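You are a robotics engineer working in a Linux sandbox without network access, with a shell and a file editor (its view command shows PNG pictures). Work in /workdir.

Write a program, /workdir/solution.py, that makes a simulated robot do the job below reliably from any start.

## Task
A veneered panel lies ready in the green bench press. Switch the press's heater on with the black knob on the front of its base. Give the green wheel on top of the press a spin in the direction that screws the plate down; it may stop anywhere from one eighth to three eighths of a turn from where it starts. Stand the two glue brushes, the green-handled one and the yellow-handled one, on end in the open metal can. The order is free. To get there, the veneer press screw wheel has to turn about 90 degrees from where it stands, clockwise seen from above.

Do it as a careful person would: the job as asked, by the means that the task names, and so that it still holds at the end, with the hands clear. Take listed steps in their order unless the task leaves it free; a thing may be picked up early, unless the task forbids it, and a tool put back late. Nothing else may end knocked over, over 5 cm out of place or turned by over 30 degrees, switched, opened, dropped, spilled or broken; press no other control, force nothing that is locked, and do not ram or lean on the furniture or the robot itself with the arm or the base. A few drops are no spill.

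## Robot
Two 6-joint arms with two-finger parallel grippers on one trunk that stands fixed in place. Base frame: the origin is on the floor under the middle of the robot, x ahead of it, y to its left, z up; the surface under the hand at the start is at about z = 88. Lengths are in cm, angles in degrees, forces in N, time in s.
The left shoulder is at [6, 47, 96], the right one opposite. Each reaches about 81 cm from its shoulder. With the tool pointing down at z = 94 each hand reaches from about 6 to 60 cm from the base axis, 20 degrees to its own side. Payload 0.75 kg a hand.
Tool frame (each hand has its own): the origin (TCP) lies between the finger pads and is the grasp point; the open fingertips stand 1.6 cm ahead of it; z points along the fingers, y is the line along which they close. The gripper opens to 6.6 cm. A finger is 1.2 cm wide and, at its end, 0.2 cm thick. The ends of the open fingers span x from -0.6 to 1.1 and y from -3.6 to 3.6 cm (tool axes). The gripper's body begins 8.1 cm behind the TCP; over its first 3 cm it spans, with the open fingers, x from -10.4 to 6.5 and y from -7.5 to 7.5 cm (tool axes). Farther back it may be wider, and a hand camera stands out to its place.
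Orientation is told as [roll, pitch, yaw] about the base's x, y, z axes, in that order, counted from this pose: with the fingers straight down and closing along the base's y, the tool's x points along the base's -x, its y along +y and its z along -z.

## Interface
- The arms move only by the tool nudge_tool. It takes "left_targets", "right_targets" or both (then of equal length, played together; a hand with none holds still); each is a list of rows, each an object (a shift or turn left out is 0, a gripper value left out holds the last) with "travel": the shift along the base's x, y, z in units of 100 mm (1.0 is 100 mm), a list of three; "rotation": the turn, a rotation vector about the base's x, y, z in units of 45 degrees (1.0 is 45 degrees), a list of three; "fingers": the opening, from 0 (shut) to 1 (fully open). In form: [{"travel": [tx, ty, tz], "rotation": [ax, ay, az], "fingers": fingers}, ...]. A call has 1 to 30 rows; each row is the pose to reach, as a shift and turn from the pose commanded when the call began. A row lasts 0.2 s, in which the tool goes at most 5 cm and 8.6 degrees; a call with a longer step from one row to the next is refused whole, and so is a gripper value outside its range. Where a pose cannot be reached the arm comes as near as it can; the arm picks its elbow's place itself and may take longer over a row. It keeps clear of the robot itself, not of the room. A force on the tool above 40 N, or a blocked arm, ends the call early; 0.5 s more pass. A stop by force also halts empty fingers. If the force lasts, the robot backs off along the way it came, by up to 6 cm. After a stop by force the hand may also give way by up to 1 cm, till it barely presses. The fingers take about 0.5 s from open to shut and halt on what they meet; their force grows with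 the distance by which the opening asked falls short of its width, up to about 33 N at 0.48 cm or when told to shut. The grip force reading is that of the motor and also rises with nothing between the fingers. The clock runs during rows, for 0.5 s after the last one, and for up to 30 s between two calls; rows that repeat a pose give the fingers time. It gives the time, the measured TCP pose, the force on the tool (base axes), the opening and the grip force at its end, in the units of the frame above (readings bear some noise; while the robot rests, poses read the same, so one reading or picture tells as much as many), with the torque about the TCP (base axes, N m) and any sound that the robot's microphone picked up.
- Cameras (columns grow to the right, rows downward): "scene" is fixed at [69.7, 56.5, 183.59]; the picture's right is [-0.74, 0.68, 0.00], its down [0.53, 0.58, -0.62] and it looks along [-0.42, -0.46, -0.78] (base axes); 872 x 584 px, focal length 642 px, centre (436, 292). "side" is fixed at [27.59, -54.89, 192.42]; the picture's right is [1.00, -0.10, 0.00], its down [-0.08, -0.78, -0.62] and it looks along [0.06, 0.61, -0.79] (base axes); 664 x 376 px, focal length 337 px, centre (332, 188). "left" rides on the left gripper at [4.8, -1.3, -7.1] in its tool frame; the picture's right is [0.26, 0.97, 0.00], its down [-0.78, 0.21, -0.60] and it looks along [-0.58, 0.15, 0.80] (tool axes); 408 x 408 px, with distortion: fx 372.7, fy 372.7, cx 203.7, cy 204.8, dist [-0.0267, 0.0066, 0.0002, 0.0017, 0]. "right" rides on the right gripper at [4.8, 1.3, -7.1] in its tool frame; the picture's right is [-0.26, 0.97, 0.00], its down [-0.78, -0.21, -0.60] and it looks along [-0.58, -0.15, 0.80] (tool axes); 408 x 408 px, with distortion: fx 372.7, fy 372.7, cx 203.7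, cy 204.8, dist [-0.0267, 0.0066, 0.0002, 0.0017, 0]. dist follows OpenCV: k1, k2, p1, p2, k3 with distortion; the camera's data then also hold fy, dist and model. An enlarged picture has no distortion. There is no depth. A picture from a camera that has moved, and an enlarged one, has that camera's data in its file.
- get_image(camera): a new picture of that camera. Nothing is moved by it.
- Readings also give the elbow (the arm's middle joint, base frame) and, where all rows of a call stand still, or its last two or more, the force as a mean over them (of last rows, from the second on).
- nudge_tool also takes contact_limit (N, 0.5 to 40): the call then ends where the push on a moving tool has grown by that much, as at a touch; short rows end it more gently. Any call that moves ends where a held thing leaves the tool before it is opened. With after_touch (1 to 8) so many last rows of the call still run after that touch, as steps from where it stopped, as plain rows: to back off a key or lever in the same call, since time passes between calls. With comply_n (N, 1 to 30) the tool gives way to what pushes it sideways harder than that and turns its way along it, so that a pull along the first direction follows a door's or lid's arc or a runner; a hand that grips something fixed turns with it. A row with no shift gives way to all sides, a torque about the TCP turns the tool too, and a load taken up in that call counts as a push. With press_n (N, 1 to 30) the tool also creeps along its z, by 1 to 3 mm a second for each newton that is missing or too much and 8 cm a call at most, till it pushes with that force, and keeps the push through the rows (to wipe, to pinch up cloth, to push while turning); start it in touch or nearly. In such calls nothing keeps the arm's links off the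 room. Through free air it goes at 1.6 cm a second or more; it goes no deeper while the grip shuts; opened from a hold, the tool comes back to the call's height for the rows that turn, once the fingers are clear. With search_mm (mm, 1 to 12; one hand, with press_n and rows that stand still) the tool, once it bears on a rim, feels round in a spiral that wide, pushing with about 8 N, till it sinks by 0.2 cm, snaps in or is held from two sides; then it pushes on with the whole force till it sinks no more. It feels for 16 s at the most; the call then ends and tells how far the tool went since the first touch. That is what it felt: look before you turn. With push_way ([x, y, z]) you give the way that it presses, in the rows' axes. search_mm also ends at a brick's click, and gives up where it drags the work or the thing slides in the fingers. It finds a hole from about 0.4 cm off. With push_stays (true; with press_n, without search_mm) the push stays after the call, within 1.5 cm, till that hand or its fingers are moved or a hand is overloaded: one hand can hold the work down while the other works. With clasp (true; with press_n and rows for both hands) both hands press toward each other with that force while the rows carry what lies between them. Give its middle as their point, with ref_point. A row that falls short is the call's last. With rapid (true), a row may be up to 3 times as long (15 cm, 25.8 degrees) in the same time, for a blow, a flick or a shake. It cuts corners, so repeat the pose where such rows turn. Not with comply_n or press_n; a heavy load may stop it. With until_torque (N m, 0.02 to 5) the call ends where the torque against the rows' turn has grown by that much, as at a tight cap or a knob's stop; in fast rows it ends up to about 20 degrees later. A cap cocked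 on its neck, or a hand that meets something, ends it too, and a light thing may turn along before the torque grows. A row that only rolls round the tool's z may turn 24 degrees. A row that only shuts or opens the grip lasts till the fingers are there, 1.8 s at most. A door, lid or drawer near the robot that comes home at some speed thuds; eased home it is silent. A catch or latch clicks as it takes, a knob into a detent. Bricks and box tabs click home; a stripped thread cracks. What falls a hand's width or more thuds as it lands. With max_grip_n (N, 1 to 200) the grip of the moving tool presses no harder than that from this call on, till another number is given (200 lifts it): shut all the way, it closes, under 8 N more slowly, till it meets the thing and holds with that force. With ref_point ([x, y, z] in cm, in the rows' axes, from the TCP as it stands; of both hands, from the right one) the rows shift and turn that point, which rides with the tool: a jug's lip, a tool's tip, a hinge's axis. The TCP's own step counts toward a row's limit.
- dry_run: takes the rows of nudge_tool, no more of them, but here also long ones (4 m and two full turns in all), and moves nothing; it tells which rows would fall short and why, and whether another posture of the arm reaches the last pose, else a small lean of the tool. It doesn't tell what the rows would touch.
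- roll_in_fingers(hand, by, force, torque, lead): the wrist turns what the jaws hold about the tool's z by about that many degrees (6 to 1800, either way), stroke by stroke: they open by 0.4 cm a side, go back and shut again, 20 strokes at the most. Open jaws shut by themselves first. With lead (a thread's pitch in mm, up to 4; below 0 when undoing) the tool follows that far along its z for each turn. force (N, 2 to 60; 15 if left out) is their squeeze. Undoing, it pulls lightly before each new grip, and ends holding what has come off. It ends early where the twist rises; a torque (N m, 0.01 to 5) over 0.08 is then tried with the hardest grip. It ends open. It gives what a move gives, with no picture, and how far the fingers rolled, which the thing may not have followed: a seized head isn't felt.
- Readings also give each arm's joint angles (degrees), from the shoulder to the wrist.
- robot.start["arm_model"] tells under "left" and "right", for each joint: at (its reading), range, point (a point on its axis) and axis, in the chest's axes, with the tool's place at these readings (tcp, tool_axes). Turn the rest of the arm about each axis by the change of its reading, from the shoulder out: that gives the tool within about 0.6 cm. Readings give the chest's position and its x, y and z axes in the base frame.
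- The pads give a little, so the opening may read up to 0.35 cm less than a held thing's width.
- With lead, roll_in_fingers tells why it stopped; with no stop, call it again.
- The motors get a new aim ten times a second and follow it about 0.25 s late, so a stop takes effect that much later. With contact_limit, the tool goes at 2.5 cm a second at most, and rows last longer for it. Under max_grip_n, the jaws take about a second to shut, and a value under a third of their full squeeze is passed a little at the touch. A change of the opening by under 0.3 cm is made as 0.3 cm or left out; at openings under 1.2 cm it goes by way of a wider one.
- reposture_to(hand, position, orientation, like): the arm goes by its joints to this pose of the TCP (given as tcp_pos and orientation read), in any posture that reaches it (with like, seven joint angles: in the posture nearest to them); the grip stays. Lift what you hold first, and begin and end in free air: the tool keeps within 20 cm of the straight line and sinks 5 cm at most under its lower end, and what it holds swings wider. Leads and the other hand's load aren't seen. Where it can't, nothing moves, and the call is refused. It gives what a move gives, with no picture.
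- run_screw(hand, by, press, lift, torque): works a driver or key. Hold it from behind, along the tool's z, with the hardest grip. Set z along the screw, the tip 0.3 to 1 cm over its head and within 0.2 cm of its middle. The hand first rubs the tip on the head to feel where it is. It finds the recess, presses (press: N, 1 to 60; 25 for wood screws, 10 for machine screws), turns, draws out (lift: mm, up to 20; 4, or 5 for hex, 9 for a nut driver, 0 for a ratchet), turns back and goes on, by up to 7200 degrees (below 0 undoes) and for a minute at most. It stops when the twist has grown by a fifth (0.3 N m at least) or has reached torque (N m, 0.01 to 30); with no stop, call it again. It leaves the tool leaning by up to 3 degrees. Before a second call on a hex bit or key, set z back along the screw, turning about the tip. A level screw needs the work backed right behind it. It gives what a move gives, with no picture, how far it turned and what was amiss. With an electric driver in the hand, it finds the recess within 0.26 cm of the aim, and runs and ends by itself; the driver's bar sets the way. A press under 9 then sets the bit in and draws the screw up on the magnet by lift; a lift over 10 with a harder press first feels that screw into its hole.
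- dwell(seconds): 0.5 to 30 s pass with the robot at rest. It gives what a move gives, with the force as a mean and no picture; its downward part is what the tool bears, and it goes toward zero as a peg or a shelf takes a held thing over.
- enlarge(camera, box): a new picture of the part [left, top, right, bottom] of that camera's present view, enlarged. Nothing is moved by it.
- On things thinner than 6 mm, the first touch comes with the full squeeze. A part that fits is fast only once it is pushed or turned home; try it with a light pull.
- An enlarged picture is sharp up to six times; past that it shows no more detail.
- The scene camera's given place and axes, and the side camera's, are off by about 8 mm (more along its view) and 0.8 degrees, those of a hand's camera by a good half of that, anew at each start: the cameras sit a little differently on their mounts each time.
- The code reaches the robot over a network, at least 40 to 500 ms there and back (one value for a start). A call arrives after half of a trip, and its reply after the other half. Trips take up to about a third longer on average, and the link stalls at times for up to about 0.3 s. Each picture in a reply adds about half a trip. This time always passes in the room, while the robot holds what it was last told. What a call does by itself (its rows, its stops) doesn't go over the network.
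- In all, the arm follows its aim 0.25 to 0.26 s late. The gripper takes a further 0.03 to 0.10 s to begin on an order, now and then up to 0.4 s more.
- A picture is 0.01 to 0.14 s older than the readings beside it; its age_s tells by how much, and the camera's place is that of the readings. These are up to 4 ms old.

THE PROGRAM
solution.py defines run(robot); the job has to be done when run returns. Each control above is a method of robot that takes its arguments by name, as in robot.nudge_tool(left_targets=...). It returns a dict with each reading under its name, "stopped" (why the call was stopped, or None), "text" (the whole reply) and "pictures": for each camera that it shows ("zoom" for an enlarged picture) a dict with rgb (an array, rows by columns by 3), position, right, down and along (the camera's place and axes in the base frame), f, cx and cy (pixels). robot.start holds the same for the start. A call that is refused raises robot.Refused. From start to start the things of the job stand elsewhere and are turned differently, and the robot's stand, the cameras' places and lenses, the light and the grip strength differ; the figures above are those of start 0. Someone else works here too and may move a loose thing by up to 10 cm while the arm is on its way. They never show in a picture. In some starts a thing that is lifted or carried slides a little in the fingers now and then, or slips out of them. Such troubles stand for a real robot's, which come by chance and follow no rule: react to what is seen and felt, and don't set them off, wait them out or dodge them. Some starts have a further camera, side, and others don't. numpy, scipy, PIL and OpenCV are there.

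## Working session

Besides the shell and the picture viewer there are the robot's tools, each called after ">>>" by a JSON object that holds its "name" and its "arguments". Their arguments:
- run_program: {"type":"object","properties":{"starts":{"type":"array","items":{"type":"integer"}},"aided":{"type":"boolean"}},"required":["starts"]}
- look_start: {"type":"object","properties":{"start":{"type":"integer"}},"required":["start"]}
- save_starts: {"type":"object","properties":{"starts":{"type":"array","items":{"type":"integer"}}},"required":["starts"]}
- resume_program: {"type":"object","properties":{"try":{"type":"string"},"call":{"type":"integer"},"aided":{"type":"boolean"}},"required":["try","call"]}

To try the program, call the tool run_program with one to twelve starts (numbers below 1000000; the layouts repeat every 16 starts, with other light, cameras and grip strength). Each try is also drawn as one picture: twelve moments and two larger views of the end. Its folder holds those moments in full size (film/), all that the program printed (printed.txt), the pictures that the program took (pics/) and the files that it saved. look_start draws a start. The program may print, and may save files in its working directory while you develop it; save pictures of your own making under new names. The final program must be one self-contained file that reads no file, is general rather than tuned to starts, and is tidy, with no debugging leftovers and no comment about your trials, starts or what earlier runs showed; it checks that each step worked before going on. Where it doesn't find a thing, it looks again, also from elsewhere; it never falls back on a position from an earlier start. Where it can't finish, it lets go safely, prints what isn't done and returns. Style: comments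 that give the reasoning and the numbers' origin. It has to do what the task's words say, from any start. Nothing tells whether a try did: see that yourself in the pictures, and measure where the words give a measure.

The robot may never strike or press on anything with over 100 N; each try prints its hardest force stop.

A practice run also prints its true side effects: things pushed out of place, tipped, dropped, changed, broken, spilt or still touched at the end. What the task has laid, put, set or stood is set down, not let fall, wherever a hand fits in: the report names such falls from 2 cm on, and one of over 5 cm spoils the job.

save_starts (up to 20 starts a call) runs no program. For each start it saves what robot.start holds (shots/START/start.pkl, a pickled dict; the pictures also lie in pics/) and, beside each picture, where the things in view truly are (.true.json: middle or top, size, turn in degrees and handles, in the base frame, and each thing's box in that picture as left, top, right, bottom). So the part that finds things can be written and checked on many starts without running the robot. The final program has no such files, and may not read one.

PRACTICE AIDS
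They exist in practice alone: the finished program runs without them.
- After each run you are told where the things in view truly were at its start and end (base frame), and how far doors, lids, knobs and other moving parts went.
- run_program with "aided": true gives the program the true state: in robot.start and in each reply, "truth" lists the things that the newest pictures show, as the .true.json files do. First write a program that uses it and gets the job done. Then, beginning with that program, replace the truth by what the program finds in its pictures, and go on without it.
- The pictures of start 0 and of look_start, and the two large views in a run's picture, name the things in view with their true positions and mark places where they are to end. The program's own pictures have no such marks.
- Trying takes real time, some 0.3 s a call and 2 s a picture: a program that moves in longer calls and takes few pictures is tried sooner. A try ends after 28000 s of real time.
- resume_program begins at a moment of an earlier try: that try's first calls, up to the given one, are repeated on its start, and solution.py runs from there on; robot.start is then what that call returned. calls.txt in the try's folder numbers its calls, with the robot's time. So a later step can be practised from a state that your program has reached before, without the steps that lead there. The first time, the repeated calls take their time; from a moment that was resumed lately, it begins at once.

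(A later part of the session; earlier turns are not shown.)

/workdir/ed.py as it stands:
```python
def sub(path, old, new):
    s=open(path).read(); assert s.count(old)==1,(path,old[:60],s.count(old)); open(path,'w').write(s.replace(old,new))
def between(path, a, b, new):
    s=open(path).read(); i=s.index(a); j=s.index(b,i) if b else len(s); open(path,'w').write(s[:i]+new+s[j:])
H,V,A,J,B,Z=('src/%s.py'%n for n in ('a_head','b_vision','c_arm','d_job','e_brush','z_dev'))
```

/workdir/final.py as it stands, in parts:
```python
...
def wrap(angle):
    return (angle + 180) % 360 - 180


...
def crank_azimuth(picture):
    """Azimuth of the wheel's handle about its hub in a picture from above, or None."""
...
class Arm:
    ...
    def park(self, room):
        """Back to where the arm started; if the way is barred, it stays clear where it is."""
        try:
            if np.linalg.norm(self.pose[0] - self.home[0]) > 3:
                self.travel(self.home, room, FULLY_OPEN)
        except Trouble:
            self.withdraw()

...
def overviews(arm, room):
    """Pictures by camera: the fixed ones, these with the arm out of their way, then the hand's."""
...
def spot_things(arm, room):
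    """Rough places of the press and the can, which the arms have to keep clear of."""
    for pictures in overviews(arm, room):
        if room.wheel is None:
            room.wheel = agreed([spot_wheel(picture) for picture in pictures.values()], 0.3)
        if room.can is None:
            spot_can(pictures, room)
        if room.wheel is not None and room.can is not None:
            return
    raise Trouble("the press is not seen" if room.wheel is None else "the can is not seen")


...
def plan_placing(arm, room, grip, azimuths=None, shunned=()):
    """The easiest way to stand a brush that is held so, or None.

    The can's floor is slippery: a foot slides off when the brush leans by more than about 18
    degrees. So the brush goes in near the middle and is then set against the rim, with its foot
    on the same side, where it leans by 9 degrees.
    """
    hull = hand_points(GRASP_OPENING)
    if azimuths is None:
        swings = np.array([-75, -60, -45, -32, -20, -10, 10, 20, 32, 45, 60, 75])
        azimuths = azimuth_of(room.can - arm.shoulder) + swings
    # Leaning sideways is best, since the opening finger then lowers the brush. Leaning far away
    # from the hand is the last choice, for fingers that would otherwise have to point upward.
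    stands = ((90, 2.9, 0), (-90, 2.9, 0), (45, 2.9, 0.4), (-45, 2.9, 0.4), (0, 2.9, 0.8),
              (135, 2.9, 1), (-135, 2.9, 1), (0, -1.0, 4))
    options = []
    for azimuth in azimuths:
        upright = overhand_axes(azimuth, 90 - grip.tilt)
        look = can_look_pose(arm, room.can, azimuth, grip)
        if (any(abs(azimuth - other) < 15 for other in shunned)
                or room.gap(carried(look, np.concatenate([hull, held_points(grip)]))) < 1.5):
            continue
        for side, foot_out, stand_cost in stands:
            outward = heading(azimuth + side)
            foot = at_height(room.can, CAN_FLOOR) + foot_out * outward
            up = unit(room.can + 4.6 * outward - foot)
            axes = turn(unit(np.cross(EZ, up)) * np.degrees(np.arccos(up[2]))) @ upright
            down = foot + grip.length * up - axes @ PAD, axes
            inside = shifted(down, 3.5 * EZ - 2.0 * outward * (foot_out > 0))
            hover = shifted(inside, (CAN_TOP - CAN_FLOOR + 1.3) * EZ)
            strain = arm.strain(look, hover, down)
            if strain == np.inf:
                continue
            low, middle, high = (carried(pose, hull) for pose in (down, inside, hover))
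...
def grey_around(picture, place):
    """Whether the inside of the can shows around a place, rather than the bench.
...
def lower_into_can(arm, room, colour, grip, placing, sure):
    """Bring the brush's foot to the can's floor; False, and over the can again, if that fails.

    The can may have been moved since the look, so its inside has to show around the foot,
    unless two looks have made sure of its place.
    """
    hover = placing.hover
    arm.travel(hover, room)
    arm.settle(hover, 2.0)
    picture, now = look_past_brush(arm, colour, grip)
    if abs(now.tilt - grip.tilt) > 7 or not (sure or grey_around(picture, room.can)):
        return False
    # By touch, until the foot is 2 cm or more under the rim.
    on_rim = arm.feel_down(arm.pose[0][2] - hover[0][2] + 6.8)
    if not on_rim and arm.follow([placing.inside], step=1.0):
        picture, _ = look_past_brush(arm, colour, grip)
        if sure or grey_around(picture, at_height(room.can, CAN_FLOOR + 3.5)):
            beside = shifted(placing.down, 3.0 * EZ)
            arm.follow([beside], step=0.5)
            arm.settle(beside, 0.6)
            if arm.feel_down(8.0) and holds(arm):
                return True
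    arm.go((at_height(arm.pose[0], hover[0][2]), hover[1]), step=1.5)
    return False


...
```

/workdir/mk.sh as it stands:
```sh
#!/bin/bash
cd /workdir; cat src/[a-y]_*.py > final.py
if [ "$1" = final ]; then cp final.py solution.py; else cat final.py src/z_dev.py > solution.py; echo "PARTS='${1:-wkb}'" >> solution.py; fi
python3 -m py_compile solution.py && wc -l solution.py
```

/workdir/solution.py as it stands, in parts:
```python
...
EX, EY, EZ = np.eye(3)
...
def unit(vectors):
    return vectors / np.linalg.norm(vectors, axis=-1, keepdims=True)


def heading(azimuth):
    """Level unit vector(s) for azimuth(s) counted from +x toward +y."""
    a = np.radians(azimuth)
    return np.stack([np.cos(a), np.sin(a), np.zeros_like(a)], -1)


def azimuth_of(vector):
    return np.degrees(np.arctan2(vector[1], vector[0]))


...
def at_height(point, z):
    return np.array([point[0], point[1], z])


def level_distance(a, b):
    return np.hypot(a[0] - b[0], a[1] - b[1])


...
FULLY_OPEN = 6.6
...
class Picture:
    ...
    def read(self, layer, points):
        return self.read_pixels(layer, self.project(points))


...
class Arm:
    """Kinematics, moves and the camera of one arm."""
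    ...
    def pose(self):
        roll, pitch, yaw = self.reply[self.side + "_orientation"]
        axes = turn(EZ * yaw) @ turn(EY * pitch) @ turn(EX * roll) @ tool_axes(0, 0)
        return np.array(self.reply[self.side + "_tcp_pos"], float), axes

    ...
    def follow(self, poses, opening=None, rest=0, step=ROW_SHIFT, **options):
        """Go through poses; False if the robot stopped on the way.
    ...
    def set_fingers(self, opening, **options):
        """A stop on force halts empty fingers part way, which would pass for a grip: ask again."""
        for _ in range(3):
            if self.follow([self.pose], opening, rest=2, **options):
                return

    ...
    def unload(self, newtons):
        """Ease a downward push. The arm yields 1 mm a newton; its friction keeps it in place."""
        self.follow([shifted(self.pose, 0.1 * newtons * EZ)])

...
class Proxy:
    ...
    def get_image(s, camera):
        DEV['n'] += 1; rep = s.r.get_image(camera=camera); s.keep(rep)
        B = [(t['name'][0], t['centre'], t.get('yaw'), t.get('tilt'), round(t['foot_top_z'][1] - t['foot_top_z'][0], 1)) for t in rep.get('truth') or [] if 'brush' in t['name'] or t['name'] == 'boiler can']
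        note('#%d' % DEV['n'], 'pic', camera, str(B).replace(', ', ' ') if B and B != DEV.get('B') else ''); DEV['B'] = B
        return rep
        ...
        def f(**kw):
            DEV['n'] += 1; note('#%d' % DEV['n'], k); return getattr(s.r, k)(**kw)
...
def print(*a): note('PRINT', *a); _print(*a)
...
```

View /workdir/m1.png

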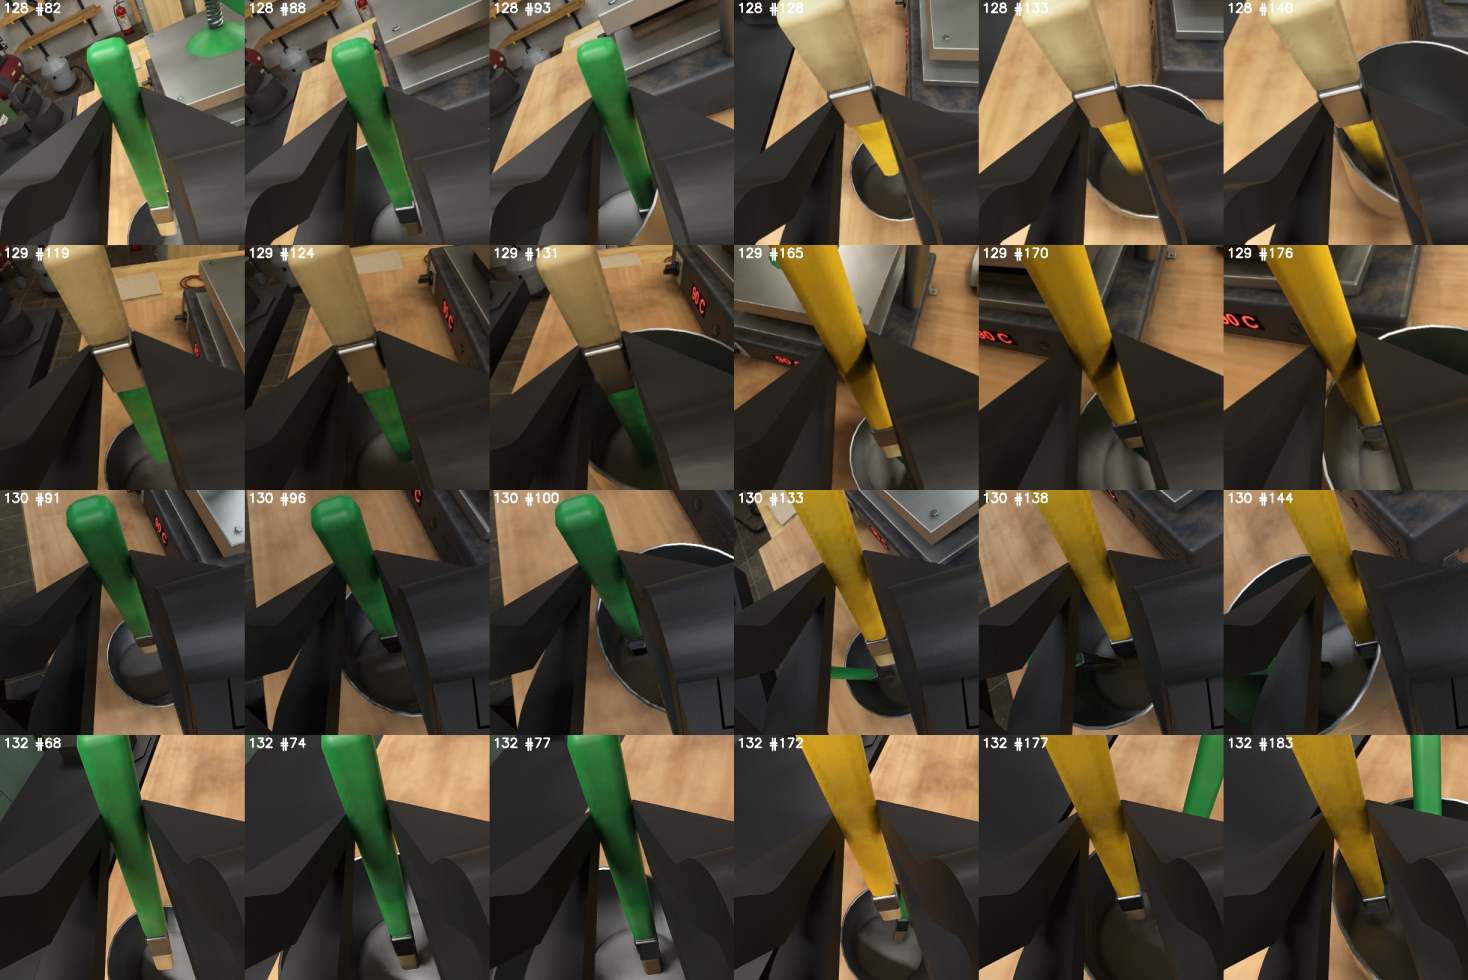

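```bash
cd /workdir && head -3 runs/024_start133/calls.txt | cut -c1-300; for s in 128 130 132 133 135; do echo $s; grep -n -E '"fingers": 0\.333|fingers.{0,4}0\.33' runs/024_start$s/calls.txt | cut -c1-60; done; sed -n '125,131p' runs/024_start133/calls.txt | cut -c1-260
```

```text
1 0.4 s get_image
2 0.8 s get_image
3 1.9 s get_image
128
130
132
133
135
125 214.3 s get_image
126 216.2 s nudge_tool
127 218.5 s nudge_tool
128 220.9 s nudge_tool
129 223.2 s nudge_tool
130 224.2 s nudge_tool
131 226.7 s nudge_tool
```

```bash
cd /workdir && cat > rel.py <<'E'
import sys,glob
for d in sorted(glob.glob('runs/%s_*'%sys.argv[1])):
    L=[l.split() for l in open(d+'/calls.txt')]; run=0; o=[]
    for i,l in enumerate(L):
        if l[-1]=='get_image':
            if run>=12: o.append((int(l[0])-10,[round(float(L[k][1])-float(L[k-1][1]),1) for k in range(i-10,i)]))
            run=0
        else: run+=1
    print(d,o)
E
python3 rel.py 024 | grep -E "128|130|132|133|135"; cat > rs_tail.py <<'E'

def show(robot, tag):
    t = {x['name']: x for x in robot.get_image(camera='scene')['truth']}
    t.update({x['name']: x for x in robot.get_image(camera='side')['truth']})
    t.update({x['name']: x for x in robot.get_image(camera='right')['truth']})
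    can = np.array(t['boiler can']['centre']); o = ''
    for n in ('glue brush', 'hide glue brush'):
        if n in t and t[n]['centre'][2] > 92:
            b = t[n]; w = heading(b['yaw']) * np.cos(np.radians(b['tilt'])) + EZ * np.sin(np.radians(b['tilt'])); w = w * np.sign(w[2])
            c = np.array(b['centre']) - can; f = c - 9.75 * w
            o += ' %s c[%.1f %.1f] z%.1f foot[%.1f %.1f] lean %.0f to %.0f' % (n[0], c[0], c[1], b['centre'][2], f[0], f[1], np.degrees(np.arccos(w[2])), azimuth_of(w))
    print(tag, 'can', can[:2], o)
    return t

def run(robot):
    arm = Arm(robot, 'right')
    t = show(robot, 'start'); can = np.array(t['boiler can']['centre'])
    n = min(('glue brush', 'hide glue brush'), key=lambda n: level_distance(t[n]['centre'], arm.pose[0]) if n in t else 99)
    up = unit(at_height(np.array(t[n]['centre']) - can, 0))
    print('y axis', arm.pose[1][:, 1].round(2), 'z axis', arm.pose[1][:, 2].round(2), 'F', arm.reply['right_wrist_force'])
    arm.unload(6)
    place, axes = arm.pose
    for opening in (2.2, 3.2, 4.4, 5.5, FULLY_OPEN):
        arm.set_fingers(opening); show(robot, 'w%.1f' % opening)
    place = place + 1.2 * axes[:, 1] * (axes[:, 1] @ up)
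    arm.follow([(place, axes), (place - 2.5 * axes[:, 2], axes)], step=0.5); show(robot, 'back')
    arm.follow([(place - 7 * axes[:, 2] + rise * EZ, axes) for rise in (0, 9)], step=2.0); show(robot, 'away')
E
cat sol_024.py rs_tail.py > solution.py
```

```text
runs/024_start128 [(76, [2.2, 0.8, 1.4, 1.3, 1.4, 1.4, 1.2, 2.4, 2.2, 2.0]), (120, [0.8, 2.2, 1.8, 2.0, 1.8, 1.8, 2.2, 2.2, 6.6, 4.1])]
runs/024_start130 [(77, [2.3, 0.9, 1.8, 2.2, 1.4, 1.9, 1.7, 2.3, 2.2, 1.7]), (121, [2.3, 0.9, 1.9, 1.3, 1.4, 1.3, 1.5, 2.5, 2.5, 1.7])]
runs/024_start132 [(87, [2.4, 0.9, 1.4, 1.5, 1.6, 1.6, 1.3, 2.2, 2.3, 2.4]), (128, [2.4, 0.9, 1.6, 1.6, 1.5, 1.5, 1.6, 2.3, 2.3, 2.7])]
runs/024_start133 [(87, [2.3, 0.9, 1.8, 1.5, 1.6, 1.5, 1.5, 2.4, 2.3, 1.8]), (129, [2.3, 1.0, 2.5, 1.6, 1.3, 1.5, 1.6, 2.3, 2.6, 1.7])]
runs/024_start135 [(83, [2.2, 0.8, 1.7, 1.4, 1.4, 1.3, 1.4, 2.4, 2.3, 2.4]), (126, [2.3, 0.8, 1.4, 1.9, 1.4, 1.4, 1.8, 2.4, 2.2, 2.0])]
```

>>> {"name": "resume_program", "arguments": {"try": "024_start133", "call": 129, "aided": true}}

```text
start 133: the program crashed; ended at 223 s after 0 calls; force stops 0; side effects: hide brush is still touched; picture: runs/026_start133/film.png
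truly, at the start (base frame, cm): veneer press heater switch middle [51.8, 41.0, 91.6], turned to -0.0 degrees (shut 0.0, open 90.0); veneer press screw wheel middle [67.7, 28.0, 122.3], turned to 0.0 degrees (shut 0.0, open 1800.0); glue brush middle [45.0, -15.2, 88.6], turned -28.0 degrees; boiler can middle [43.2, 2.0, 93.5], turned -173.0 degrees; hide glue brush middle [52.2, -32.2, 88.6], turned -93.0 degrees; glue rag middle [40.3, -39.7, 88.3], its own corners [[31.9, -47.5, 88.4], [47.6, -48.0, 88.3], [48.4, -32.3, 88.3], [32.7, -31.8, 88.4]], 100% lying open; brad tacker trigger middle [65.8, -62.0, 104.3], slid to -0.0 (shut 0.0, open 0.4); sander battery middle [46.0, -83.0, 101.0], turned -90.0 degrees; veneer press platen middle [68.0, 28.0, 103.2], slid to 0.0 (shut 0.0, open 4.0); brad tacker safety nose middle [62.6, -62.0, 89.1], slid to -0.0 (shut 0.0, open 0.4)
truly, at the end (base frame, cm): veneer press heater switch middle [51.8, 41.0, 91.6], turned to 88.7 degrees (shut 0.0, open 90.0); veneer press screw wheel middle [68.0, 28.3, 122.3], turned to 87.9 degrees (shut 0.0, open 1800.0); glue brush middle [38.8, 2.6, 98.1], turned 7.0 degrees; boiler can middle [43.2, 2.0, 93.5], turned -173.0 degrees; hide glue brush middle [47.5, 1.0, 98.1], turned -41.0 degrees; wooden mallet middle [71.9, -8.0, 91.2], turned 5.0 degrees; veneer press platen middle [68.0, 28.0, 103.0], slid to 0.2 (shut 0.0, open 4.0); glue rag middle [40.3, -39.7, 88.3], its own corners [[31.9, -47.5, 88.4], [47.6, -48.0, 88.3], [48.4, -32.3, 88.3], [32.7, -31.8, 88.4]], 100% lying open; bench rag middle [89.3, -7.6, 88.3], its own corners [[81.5, -14.9, 88.3], [96.2, -15.3, 88.4], [96.8, -0.6, 88.3], [82.1, -0.2, 88.3]], 100% lying open
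truly, parts that move: veneer press heater switch turns from 0 (shut) to 90 (open) degrees: -0 at the start, -0 to 88.7 on the way, 88.7 at the end; veneer press screw wheel turns from 0 (shut) to 1800 (open) degrees: 0 at the start, 0 to 87.9 on the way, 87.9 at the end; brad tacker trigger slides from 0 (shut) to 4 (open) mm: -0 at the start, -0 to -0 on the way, -0 at the end; veneer press platen slides from 0 (shut) to 40 (open) mm: 0 at the start, 0 to 2 on the way, 2 at the end; brad tacker safety nose slides from 0 (shut) to 4 (open) mm: -0 at the start, -0 to -0 on the way, -0 at the end; flat battery release key slides from 0 (shut) to 4 (open) mm: -0 at the start, -0 to -0 on the way, -0 at the end; palm sander pad turns from 0 (shut) to 360 (open) degrees: -0 at the start, -0 to -0 on the way, -0 at the end
Traceback (most recent call last):
  File "solution.py", line 1540, in run
    arm = Arm(robot, 'right')
  File "solution.py", line 622, in __init__
    self.finger_views = [(Picture(robot.start["pictures"][side]), self.pose)]
                                  ~~~~~~~~~~~~~~~~~~~~~~~^^^^^^
KeyError: 'right'
```

>>> {"name": "resume_program", "arguments": {"try": "024_start135", "call": 126, "aided": true}}

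```text
start 135: the program crashed; ended at 190 s after 0 calls; force stops 0; side effects: hide brush is still touched; picture: runs/027_start135/film.png
truly, at the start (base frame, cm): veneer press heater switch middle [56.8, 36.0, 91.6], turned to -0.0 degrees (shut 0.0, open 90.0); veneer press screw wheel middle [72.7, 23.0, 122.3], turned to 0.0 degrees (shut 0.0, open 1800.0); glue brush middle [55.3, -19.0, 88.6], turned 0.0 degrees; boiler can middle [42.8, -1.7, 93.5], turned 55.0 degrees; hide glue brush middle [58.7, -28.1, 88.6], turned -169.0 degrees; glue rag middle [45.3, -44.7, 88.3], its own corners [[36.9, -52.5, 88.4], [52.6, -53.0, 88.3], [53.4, -37.3, 88.3], [37.7, -36.8, 88.4]], 100% lying open
truly, at the end (base frame, cm): veneer press heater switch middle [56.8, 36.0, 91.6], turned to 88.2 degrees (shut 0.0, open 90.0); veneer press screw wheel middle [73.0, 23.3, 122.3], turned to 83.0 degrees (shut 0.0, open 1800.0); glue brush middle [39.5, -4.2, 98.2], turned 24.0 degrees; boiler can middle [43.2, -2.0, 93.5], turned 58.0 degrees; hide glue brush middle [47.7, -1.9, 98.1], turned -22.0 degrees; veneer press platen middle [73.0, 23.0, 103.0], slid to 0.18 (shut 0.0, open 4.0); laid-up veneer panel middle [73.0, 23.0, 97.4], turned 0.0 degrees; wooden mallet middle [76.9, -13.0, 91.2], turned 5.0 degrees; knob drawer middle [52.7, 23.3, 71.8], slid to 0.0 (shut 0.0, open 30.6); glue rag middle [45.3, -44.7, 88.3], its own corners [[36.9, -52.5, 88.4], [52.6, -53.0, 88.3], [53.4, -37.3, 88.3], [37.7, -36.8, 88.4]], 100% lying open
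truly, parts that move: veneer press heater switch turns from 0 (shut) to 90 (open) degrees: -0 at the start, -0 to 88.2 on the way, 88.2 at the end; veneer press screw wheel turns from 0 (shut) to 1800 (open) degrees: 0 at the start, 0 to 83 on the way, 83 at the end; veneer press platen slides from 0 (shut) to 40 (open) mm: 0 at the start, 0 to 1.8 on the way, 1.8 at the end; knob drawer slides from 0 (shut) to 306 (open) mm: 0 at the start, 0 to 0 on the way, 0 at the end; glide drawer slides from 0 (shut) to 306 (open) mm: 0 at the start, 0 to 0 on the way, 0 at the end; brad tacker trigger slides from 0 (shut) to 4 (open) mm: -0 at the start, -0 to -0 on the way, -0 at the end; brad tacker safety nose slides from 0 (shut) to 4 (open) mm: -0 at the start, -0 to -0 on the way, -0 at the end
Traceback (most recent call last):
  File "solution.py", line 1540, in run
    arm = Arm(robot, 'right')
  File "solution.py", line 622, in __init__
    self.finger_views = [(Picture(robot.start["pictures"][side]), self.pose)]
                                  ~~~~~~~~~~~~~~~~~~~~~~~^^^^^^
KeyError: 'right'
```

>>> {"name": "resume_program", "arguments": {"try": "024_start130", "call": 77, "aided": true}}

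```text
start 130: the program crashed; ended at 125 s after 0 calls; force stops 0; side effects: glue brush is still touched; picture: runs/028_start130/film.png
truly, at the start (base frame, cm): veneer press heater switch middle [56.8, 36.0, 91.6], turned to -0.0 degrees (shut 0.0, open 90.0); veneer press screw wheel middle [72.7, 23.0, 122.3], turned to 0.0 degrees (shut 0.0, open 1800.0); glue brush middle [49.5, -16.2, 88.6], turned 153.0 degrees; boiler can middle [47.4, -0.9, 93.5], turned -84.0 degrees; hide glue brush middle [53.1, -27.0, 88.6], turned 178.0 degrees; glue rag middle [45.3, -44.7, 88.3], its own corners [[36.9, -52.5, 88.4], [52.6, -53.0, 88.3], [53.4, -37.3, 88.3], [37.7, -36.8, 88.4]], 100% lying open
truly, at the end (base frame, cm): veneer press heater switch middle [56.8, 36.0, 91.6], turned to 90.0 degrees (shut 0.0, open 90.0); veneer press screw wheel middle [73.0, 23.3, 122.3], turned to 84.1 degrees (shut 0.0, open 1800.0); glue brush middle [43.3, -0.3, 98.1], turned -164.0 degrees; boiler can middle [47.4, -0.9, 93.5], turned -84.0 degrees; hide glue brush middle [53.1, -27.0, 88.6], turned 178.0 degrees; veneer press platen middle [73.0, 23.0, 103.0], slid to 0.19 (shut 0.0, open 4.0)
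truly, parts that move: veneer press heater switch turns from 0 (shut) to 90 (open) degrees: -0 at the start, -0 to 90 on the way, 90 at the end; veneer press screw wheel turns from 0 (shut) to 1800 (open) degrees: 0 at the start, 0 to 84.1 on the way, 84.1 at the end; veneer press platen slides from 0 (shut) to 40 (open) mm: 0 at the start, 0 to 1.9 on the way, 1.9 at the end
Traceback (most recent call last):
  File "solution.py", line 1540, in run
    arm = Arm(robot, 'right')
  File "solution.py", line 622, in __init__
    self.finger_views = [(Picture(robot.start["pictures"][side]), self.pose)]
                                  ~~~~~~~~~~~~~~~~~~~~~~~^^^^^^
KeyError: 'right'
```

>>> {"name": "resume_program", "arguments": {"try": "024_start128", "call": 118, "aided": true}}

```text
start 128: the program crashed; ended at 182 s after 0 calls; force stops 0; side effects: hide brush is still touched; glue brush is still touched; picture: runs/029_start128/film.png
truly, at the start (base frame, cm): veneer press heater switch middle [46.8, 36.0, 91.6], turned to -0.0 degrees (shut 0.0, open 90.0); veneer press screw wheel middle [62.7, 23.0, 122.3], turned to 0.0 degrees (shut 0.0, open 1800.0); glue brush middle [33.9, -11.6, 88.6], turned 105.0 degrees; boiler can middle [45.0, -8.0, 93.5], turned 0.0 degrees; hide glue brush middle [35.7, -27.2, 88.6], turned 7.0 degrees; glue rag middle [35.3, -44.7, 88.3], its own corners [[26.9, -52.5, 88.4], [42.6, -53.0, 88.3], [43.4, -37.3, 88.3], [27.7, -36.8, 88.4]], 100% lying open; brad tacker trigger middle [60.8, -67.0, 104.3], slid to -0.0 (shut 0.0, open 0.4); veneer press platen middle [63.0, 23.0, 103.2], slid to 0.0 (shut 0.0, open 4.0); brad tacker safety nose middle [57.6, -67.0, 89.1], slid to -0.0 (shut 0.0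, open 0.4); tack cloth middle [36.2, 73.3, 80.3], its own corners [[28.6, 63.9, 80.4], [45.2, 65.7, 80.4], [43.6, 82.3, 80.3], [27.0, 80.5, 80.4]], 100% lying open; laid-up veneer panel middle [63.0, 23.0, 97.4], turned 0.0 degrees
truly, at the end (base frame, cm): veneer press heater switch middle [46.8, 36.0, 91.6], turned to 90.0 degrees (shut 0.0, open 90.0); veneer press screw wheel middle [63.0, 23.3, 122.3], turned to 84.0 degrees (shut 0.0, open 1800.0); glue brush middle [40.9, -10.0, 98.1], turned 24.0 degrees; boiler can middle [44.9, -8.2, 93.5], turned -2.0 degrees; hide glue brush middle [45.4, -4.3, 98.2], turned -119.0 degrees; veneer press platen middle [63.0, 23.0, 103.0], slid to 0.19 (shut 0.0, open 4.0); laid-up veneer panel middle [63.0, 23.0, 97.4], turned 0.0 degrees; wooden mallet middle [66.9, -13.0, 91.2], turned 5.0 degrees; knob drawer middle [42.7, 23.3, 71.8], slid to 0.0 (shut 0.0, open 30.6); bench rag middle [84.3, -12.6, 88.3], its own corners [[76.5, -19.9, 88.3], [91.2, -20.3, 88.4], [91.8, -5.6, 88.3], [77.1, -5.2, 88.3]], 100% lying open; glue rag middle [35.3, -44.7, 88.3], its own corners [[26.9, -52.5, 88.4], [42.6, -53.0, 88.3], [43.4, -37.3, 88.3], [27.7, -36.8, 88.4]], 100% lying open
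truly, parts that move: veneer press heater switch turns from 0 (shut) to 90 (open) degrees: -0 at the start, -0 to 90 on the way, 90 at the end; veneer press screw wheel turns from 0 (shut) to 1800 (open) degrees: 0 at the start, 0 to 84 on the way, 84 at the end; brad tacker trigger slides from 0 (shut) to 4 (open) mm: -0 at the start, -0 to -0 on the way, -0 at the end; veneer press platen slides from 0 (shut) to 40 (open) mm: 0 at the start, 0 to 1.9 on the way, 1.9 at the end; brad tacker safety nose slides from 0 (shut) to 4 (open) mm: -0 at the start, -0 to -0 on the way, -0 at the end; knob drawer slides from 0 (shut) to 306 (open) mm: 0 at the start, 0 to 0 on the way, 0 at the end; glide drawer slides from 0 (shut) to 306 (open) mm: 0 at the start, 0 to 0 on the way, 0 at the end; clamp cupboard door turns from 0 (shut) to 100 (open) degrees: 0 at the start, 0 to 0 on the way, 0 at the end
Traceback (most recent call last):
  File "solution.py", line 1540, in run
    arm = Arm(robot, 'right')
  File "solution.py", line 622, in __init__
    self.finger_views = [(Picture(robot.start["pictures"][side]), self.pose)]
                                  ~~~~~~~~~~~~~~~~~~~~~~~^^^^^^
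KeyError: 'right'
```

```bash
cd /workdir && python3 - <<'E'
s=open('rs_tail.py').read()
s=s.replace("    arm = Arm(robot, 'right')\n","    robot.start['pictures'] = robot.get_image(camera='right')['pictures']\n    arm = Arm(robot, 'right')\n")
s=s.replace("""    t = {x['name']: x for x in robot.get_image(camera='scene')['truth']}
    t.update({x['name']: x for x in robot.get_image(camera='side')['truth']})
    t.update({x['name']: x for x in robot.get_image(camera='right')['truth']})
""","""    t = {}
    for cam in ('scene', 'right'):
        r = robot.get_image(camera=cam)['truth']; r = r['things'] if isinstance(r, dict) and 'things' in r else r
        t.update({x['name']: x for x in r})
""")
open('rs_tail.py','w').write(s)
E
sed -n 1,25p src/z_dev.py | grep -n truth | cut -c1-220; cat sol_024.py rs_tail.py > solution.py
```

```text
8:DEV = {'n': 0, 'log': [], 'draw': 0, 'truth': {}}
13:        for t in rep.get('truth') or []: DEV['truth'][t['name']] = t
16:        B = [(t['name'][0], t['centre'], t.get('yaw'), t.get('tilt'), round(t['foot_top_z'][1] - t['foot_top_z'][0], 1)) for t in rep.get('truth') or [] if 'brush' in t['name'] or t['name'] == 'boiler can']
```

>>> {"name": "resume_program", "arguments": {"try": "024_start133", "call": 129, "aided": true}}

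```text
start 133: the program ran to its end; ended at 244 s after 25 calls; force stops 0; side effects: none; picture: runs/030_start133/film.png
truly, at the start (base frame, cm): veneer press heater switch middle [51.8, 41.0, 91.6], turned to -0.0 degrees (shut 0.0, open 90.0); veneer press screw wheel middle [67.7, 28.0, 122.3], turned to 0.0 degrees (shut 0.0, open 1800.0); glue brush middle [45.0, -15.2, 88.6], turned -28.0 degrees; boiler can middle [43.2, 2.0, 93.5], turned -173.0 degrees; hide glue brush middle [52.2, -32.2, 88.6], turned -93.0 degrees; glue rag middle [40.3, -39.7, 88.3], its own corners [[31.9, -47.5, 88.4], [47.6, -48.0, 88.3], [48.4, -32.3, 88.3], [32.7, -31.8, 88.4]], 100% lying open; brad tacker trigger middle [65.8, -62.0, 104.3], slid to -0.0 (shut 0.0, open 0.4); sander battery middle [46.0, -83.0, 101.0], turned -90.0 degrees; veneer press platen middle [68.0, 28.0, 103.2], slid to 0.0 (shut 0.0, open 4.0); brad tacker safety nose middle [62.6, -62.0, 89.1], slid to -0.0 (shut 0.0, open 0.4)
truly, at the end (base frame, cm): veneer press heater switch middle [51.8, 41.0, 91.6], turned to 88.7 degrees (shut 0.0, open 90.0); veneer press screw wheel middle [68.0, 28.3, 122.3], turned to 87.9 degrees (shut 0.0, open 1800.0); glue brush middle [38.7, 1.5, 98.1], turned 12.0 degrees; boiler can middle [43.1, 1.4, 93.5], turned -167.0 degrees; hide glue brush middle [44.2, -0.5, 96.1], turned -70.0 degrees; wooden mallet middle [71.9, -8.0, 91.2], turned 5.0 degrees; glue rag middle [40.3, -39.7, 88.3], its own corners [[31.9, -47.5, 88.4], [47.6, -48.0, 88.3], [48.4, -32.3, 88.3], [32.7, -31.8, 88.4]], 100% lying open; veneer press platen middle [68.0, 28.0, 103.0], slid to 0.2 (shut 0.0, open 4.0)
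truly, parts that move: veneer press heater switch turns from 0 (shut) to 90 (open) degrees: -0 at the start, -0 to 88.7 on the way, 88.7 at the end; veneer press screw wheel turns from 0 (shut) to 1800 (open) degrees: 0 at the start, 0 to 87.9 on the way, 87.9 at the end; brad tacker trigger slides from 0 (shut) to 4 (open) mm: -0 at the start, -0 to -0 on the way, -0 at the end; veneer press platen slides from 0 (shut) to 40 (open) mm: 0 at the start, 0 to 2 on the way, 2 at the end; brad tacker safety nose slides from 0 (shut) to 4 (open) mm: -0 at the start, -0 to -0 on the way, -0 at the end
start can [43.2  2. ]  g c[-4.4 0.6] z98.1 foot[-3.9 0.7] lean 3 to -173 h c[4.3 -1.0] z98.1 foot[4.8 -1.4] lean 4 to 139
y axis [ 0.94 -0.3  -0.17] z axis [ 0.23  0.92 -0.31] F [2.2, 2.5, 10.3]
w2.2 can [43.2  2. ]  g c[-4.4 0.6] z98.1 foot[-3.9 0.7] lean 3 to -173 h c[3.3 -2.5] z97.9 foot[3.7 -5.2] lean 16 to 99
w3.2 can [43.2  2. ]  g c[-4.4 0.6] z98.1 foot[-3.9 0.7] lean 3 to -173 h c[1.9 -2.2] z96.6 foot[2.1 -7.5] lean 33 to 92
w4.4 can [43.2  2. ]  g c[-4.4 0.6] z98.1 foot[-3.9 0.7] lean 3 to -173 h c[1.3 -2.3] z96.3 foot[1.5 -8.4] lean 39 to 92
w5.5 can [43.2  2. ]  g c[-4.4 0.6] z98.1 foot[-3.9 0.7] lean 3 to -173 h c[1.3 -2.3] z96.3 foot[1.5 -8.4] lean 39 to 92
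w6.6 can [43.2  2. ]  g c[-4.4 0.6] z98.1 foot[-3.9 0.7] lean 3 to -173 h c[1.3 -2.3] z96.3 foot[1.5 -8.4] lean 39 to 92
back can [43.1  1.4]  g c[-4.5 0.1] z98.1 foot[-4.0 0.2] lean 3 to -167 h c[1.1 -1.9] z96.1 foot[3.3 -7.9] lean 41 to 110
away can [43.1  1.4]  g c[-4.4 0.1] z98.1 foot[-3.9 0.2] lean 3 to -168 h c[1.1 -1.9] z96.1 foot[3.3 -7.9] lean 41 to 110
```

```bash
cd /workdir && python3 - <<'E'
exec(open('ed.py').read())
sub(J,'''    for pictures in overviews(arm, room):
        now = {name: crank_azimuth(picture) for name, picture in pictures.items()}
        now = {name: azimuth for name, azimuth in now.items() if azimuth is not None}
        if not now:
            continue
''','''    arm.park(room)  # near the wheel, the dark hand could pass for the handle
    for pictures in overviews(arm, room):
        now = {name: crank_azimuth(picture) for name, picture in pictures.items()}
        now = {name: azimuth for name, azimuth in now.items() if azimuth is not None}
        if not now or abs(wrap(max(now.values()) - min(now.values()))) > 20:
            continue
''')
sub(B,'''    The can's floor is slippery: a foot slides off when the brush leans by more than about 18
    degrees. So the brush goes in near the middle and is then set against the rim, with its foot
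    on the same side, where it leans by 9 degrees.
''','''    The can is slippery: leaning by over 18 degrees, a brush slides until its foot is at the far
    wall, and nearly upright it slides along the rim. So the brush goes in near the middle and
    is then set against the rim, with its foot on the same side, where it leans by 12 degrees.
''')
sub(B,'''    stands = ((90, 2.9, 0), (-90, 2.9, 0), (45, 2.9, 0.4), (-45, 2.9, 0.4), (0, 2.9, 0.8),
              (135, 2.9, 1), (-135, 2.9, 1), (0, -1.0, 4))''','''    stands = ((90, 2.5, 0), (-90, 2.5, 0), (45, 2.5, 0.4), (-45, 2.5, 0.4), (0, 2.5, 0.8),
              (135, 2.5, 1), (-135, 2.5, 1), (0, -1.0, 4))''')
sub(B,"up = unit(room.can + 4.6 * outward - foot)","up = unit(room.can + 4.7 * outward - foot)")
sub(B,'''    if abs(now.tilt - grip.tilt) > 7 or not (sure or grey_around(picture, room.can)):''','''    swung = abs(now.tilt - grip.tilt) > 11  # that moves the foot by half the can's radius
    if swung or not (sure or grey_around(picture, room.can)):''')
E
./mk.sh wkb; time python3 t18.py | tail -22
```

```text
1599 solution.py
 0/0 | r -1 14.5 t30 l0 s1.1 place 1.4 az105 side90 1s | r -1 14.5 t20 l0 s0.9 place 1.1 az90 side-90 1s
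 4/0 | r 1 14.5 t10 l-10 s0.0 place 0.9 az113 side-45 1s | r 1 16.5 t30 l0 s1.1 place 0.6 az113 side90 1s
 8/0 | r 1 16.5 t30 l10 s1.1 place 0.8 az101 side90 1s | r 1 14.5 t20 l-10 s0.9 place 0.8 az101 side-90 1s
12/0 | r 1 14.5 t20 l-10 s0.9 place 1.3 az108 side45 1s | r 1 14.5 t20 l10 s0.9 place 0.8 az108 side-90 1s
real	2m16.719s
user	4m19.535s
sys	0m2.849s
```

```bash
cd /workdir && diff -r src_024 src; cat t18.py | head -40; tail -3 solution.py
```

```text
diff -r src_024/d_job.py src/d_job.py
52a53
>     arm.park(room)  # near the wheel, the dark hand could pass for the handle
56c57
<         if not now:
---
>         if not now or abs(wrap(max(now.values()) - min(now.values()))) > 20:
diff -r src_024/e_brush.py src/e_brush.py
49,51c49,51
<     The can's floor is slippery: a foot slides off when the brush leans by more than about 18
<     degrees. So the brush goes in near the middle and is then set against the rim, with its foot
<     on the same side, where it leans by 9 degrees.
---
>     The can is slippery: leaning by over 18 degrees, a brush slides until its foot is at the far
>     wall, and nearly upright it slides along the rim. So the brush goes in near the middle and
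>     is then set against the rim, with its foot on the same side, where it leans by 12 degrees.
59,60c59,60
<     stands = ((90, 2.9, 0), (-90, 2.9, 0), (45, 2.9, 0.4), (-45, 2.9, 0.4), (0, 2.9, 0.8),
<               (135, 2.9, 1), (-135, 2.9, 1), (0, -1.0, 4))
---
>     stands = ((90, 2.5, 0), (-90, 2.5, 0), (45, 2.5, 0.4), (-45, 2.5, 0.4), (0, 2.5, 0.8),
>               (135, 2.5, 1), (-135, 2.5, 1), (0, -1.0, 4))
71c71
<             up = unit(room.can + 4.6 * outward - foot)
---
>             up = unit(room.can + 4.7 * outward - foot)
309c309,310
<     if abs(now.tilt - grip.tilt) > 7 or not (sure or grey_around(picture, room.can)):
---
>     swung = abs(now.tilt - grip.tilt) > 11  # that moves the foot by half the can's radius
>     if swung or not (sure or grey_around(picture, room.can)):
exec(open('t7.py').read().split("if __name__")[0])
from multiprocessing import Pool
def one(a):
    s,k=a
    R,room,T=setup(s); arms={h:Arm(R,h) for h in ('right',)}; rng=np.random.default_rng(s*100+k); o='%2d/%d'%(s,k)
    edge=room.wheel[0]-43
    if k:
        for _ in range(200):
            d=heading(rng.uniform(0,360))*rng.uniform(5,10); w=rng.integers(3); L=dict(room.lying); can=room.can
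            if w==2: can=can+d
            else: c=('green','yellow')[w]; L[c]=Brush(L[c].centre+d,turn(EZ*rng.uniform(-20,20))@L[c].way)
            P=[brush_points(b) for b in L.values()]
            if can[0]-6<edge or room.press_gap((can-9*EZ)[None])<7: continue
            if any(p[:,0].min()<edge or gap_to_cylinder(p,can,6,0,99)<1.5 or room.press_gap(p)<2 for p in P) or gap_to_brush(P[0],L['yellow'])<1.5: continue
            room.lying,room.can=L,can; o+=' moved %s'%'gyc'[w]; break
    bad=False
    for c in ('green','yellow'):
        b=room.lying.pop(c); t=time.time()
        for h,arm in arms.items():
            g=plan_grip(arm,room,b)
            if g is not None: break
        if g is None: o+=' NONE %s %s can %s'%(b.centre,b.way,room.can); bad=True; room.lying[c]=b; continue
        p=plan_placing(arm,room,g); room.standing[c]=p.brush; bad|=h=='left'
        o+=' | %s %d %.1f t%d l%d s%.1f place %.1f az%.0f side%.0f %.0fs'%(h[0],*g,p.cost,p.azimuth,wrap(azimuth_of(p.brush.centre-room.can)-p.azimuth),time.time()-t)
    return o,bad or (k==0 and s%4==0)
with Pool() as P:
    R=P.map(one,[(s,k) for k in range(8) for s in range(16)])
for o,b in R:
    if b: print(o)
    except Exception: note(traceback.format_exc()); print(traceback.format_exc().splitlines()[-1])
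    finally: pickle.dump(DEV['log'], open('log.pkl', 'wb'))
PARTS='wkb'
```

```bash
cd /workdir && ./mk.sh final && awk 'length>100' solution.py; tail -3 solution.py
```

```text
1526 solution.py
    done.update({name: colour in room.seen_standing for colour, name in names.items()})
    undone = [name for name in done if not done[name]]
    print("Not done: " + ", ".join(undone) if undone else "The whole job is done.")
```

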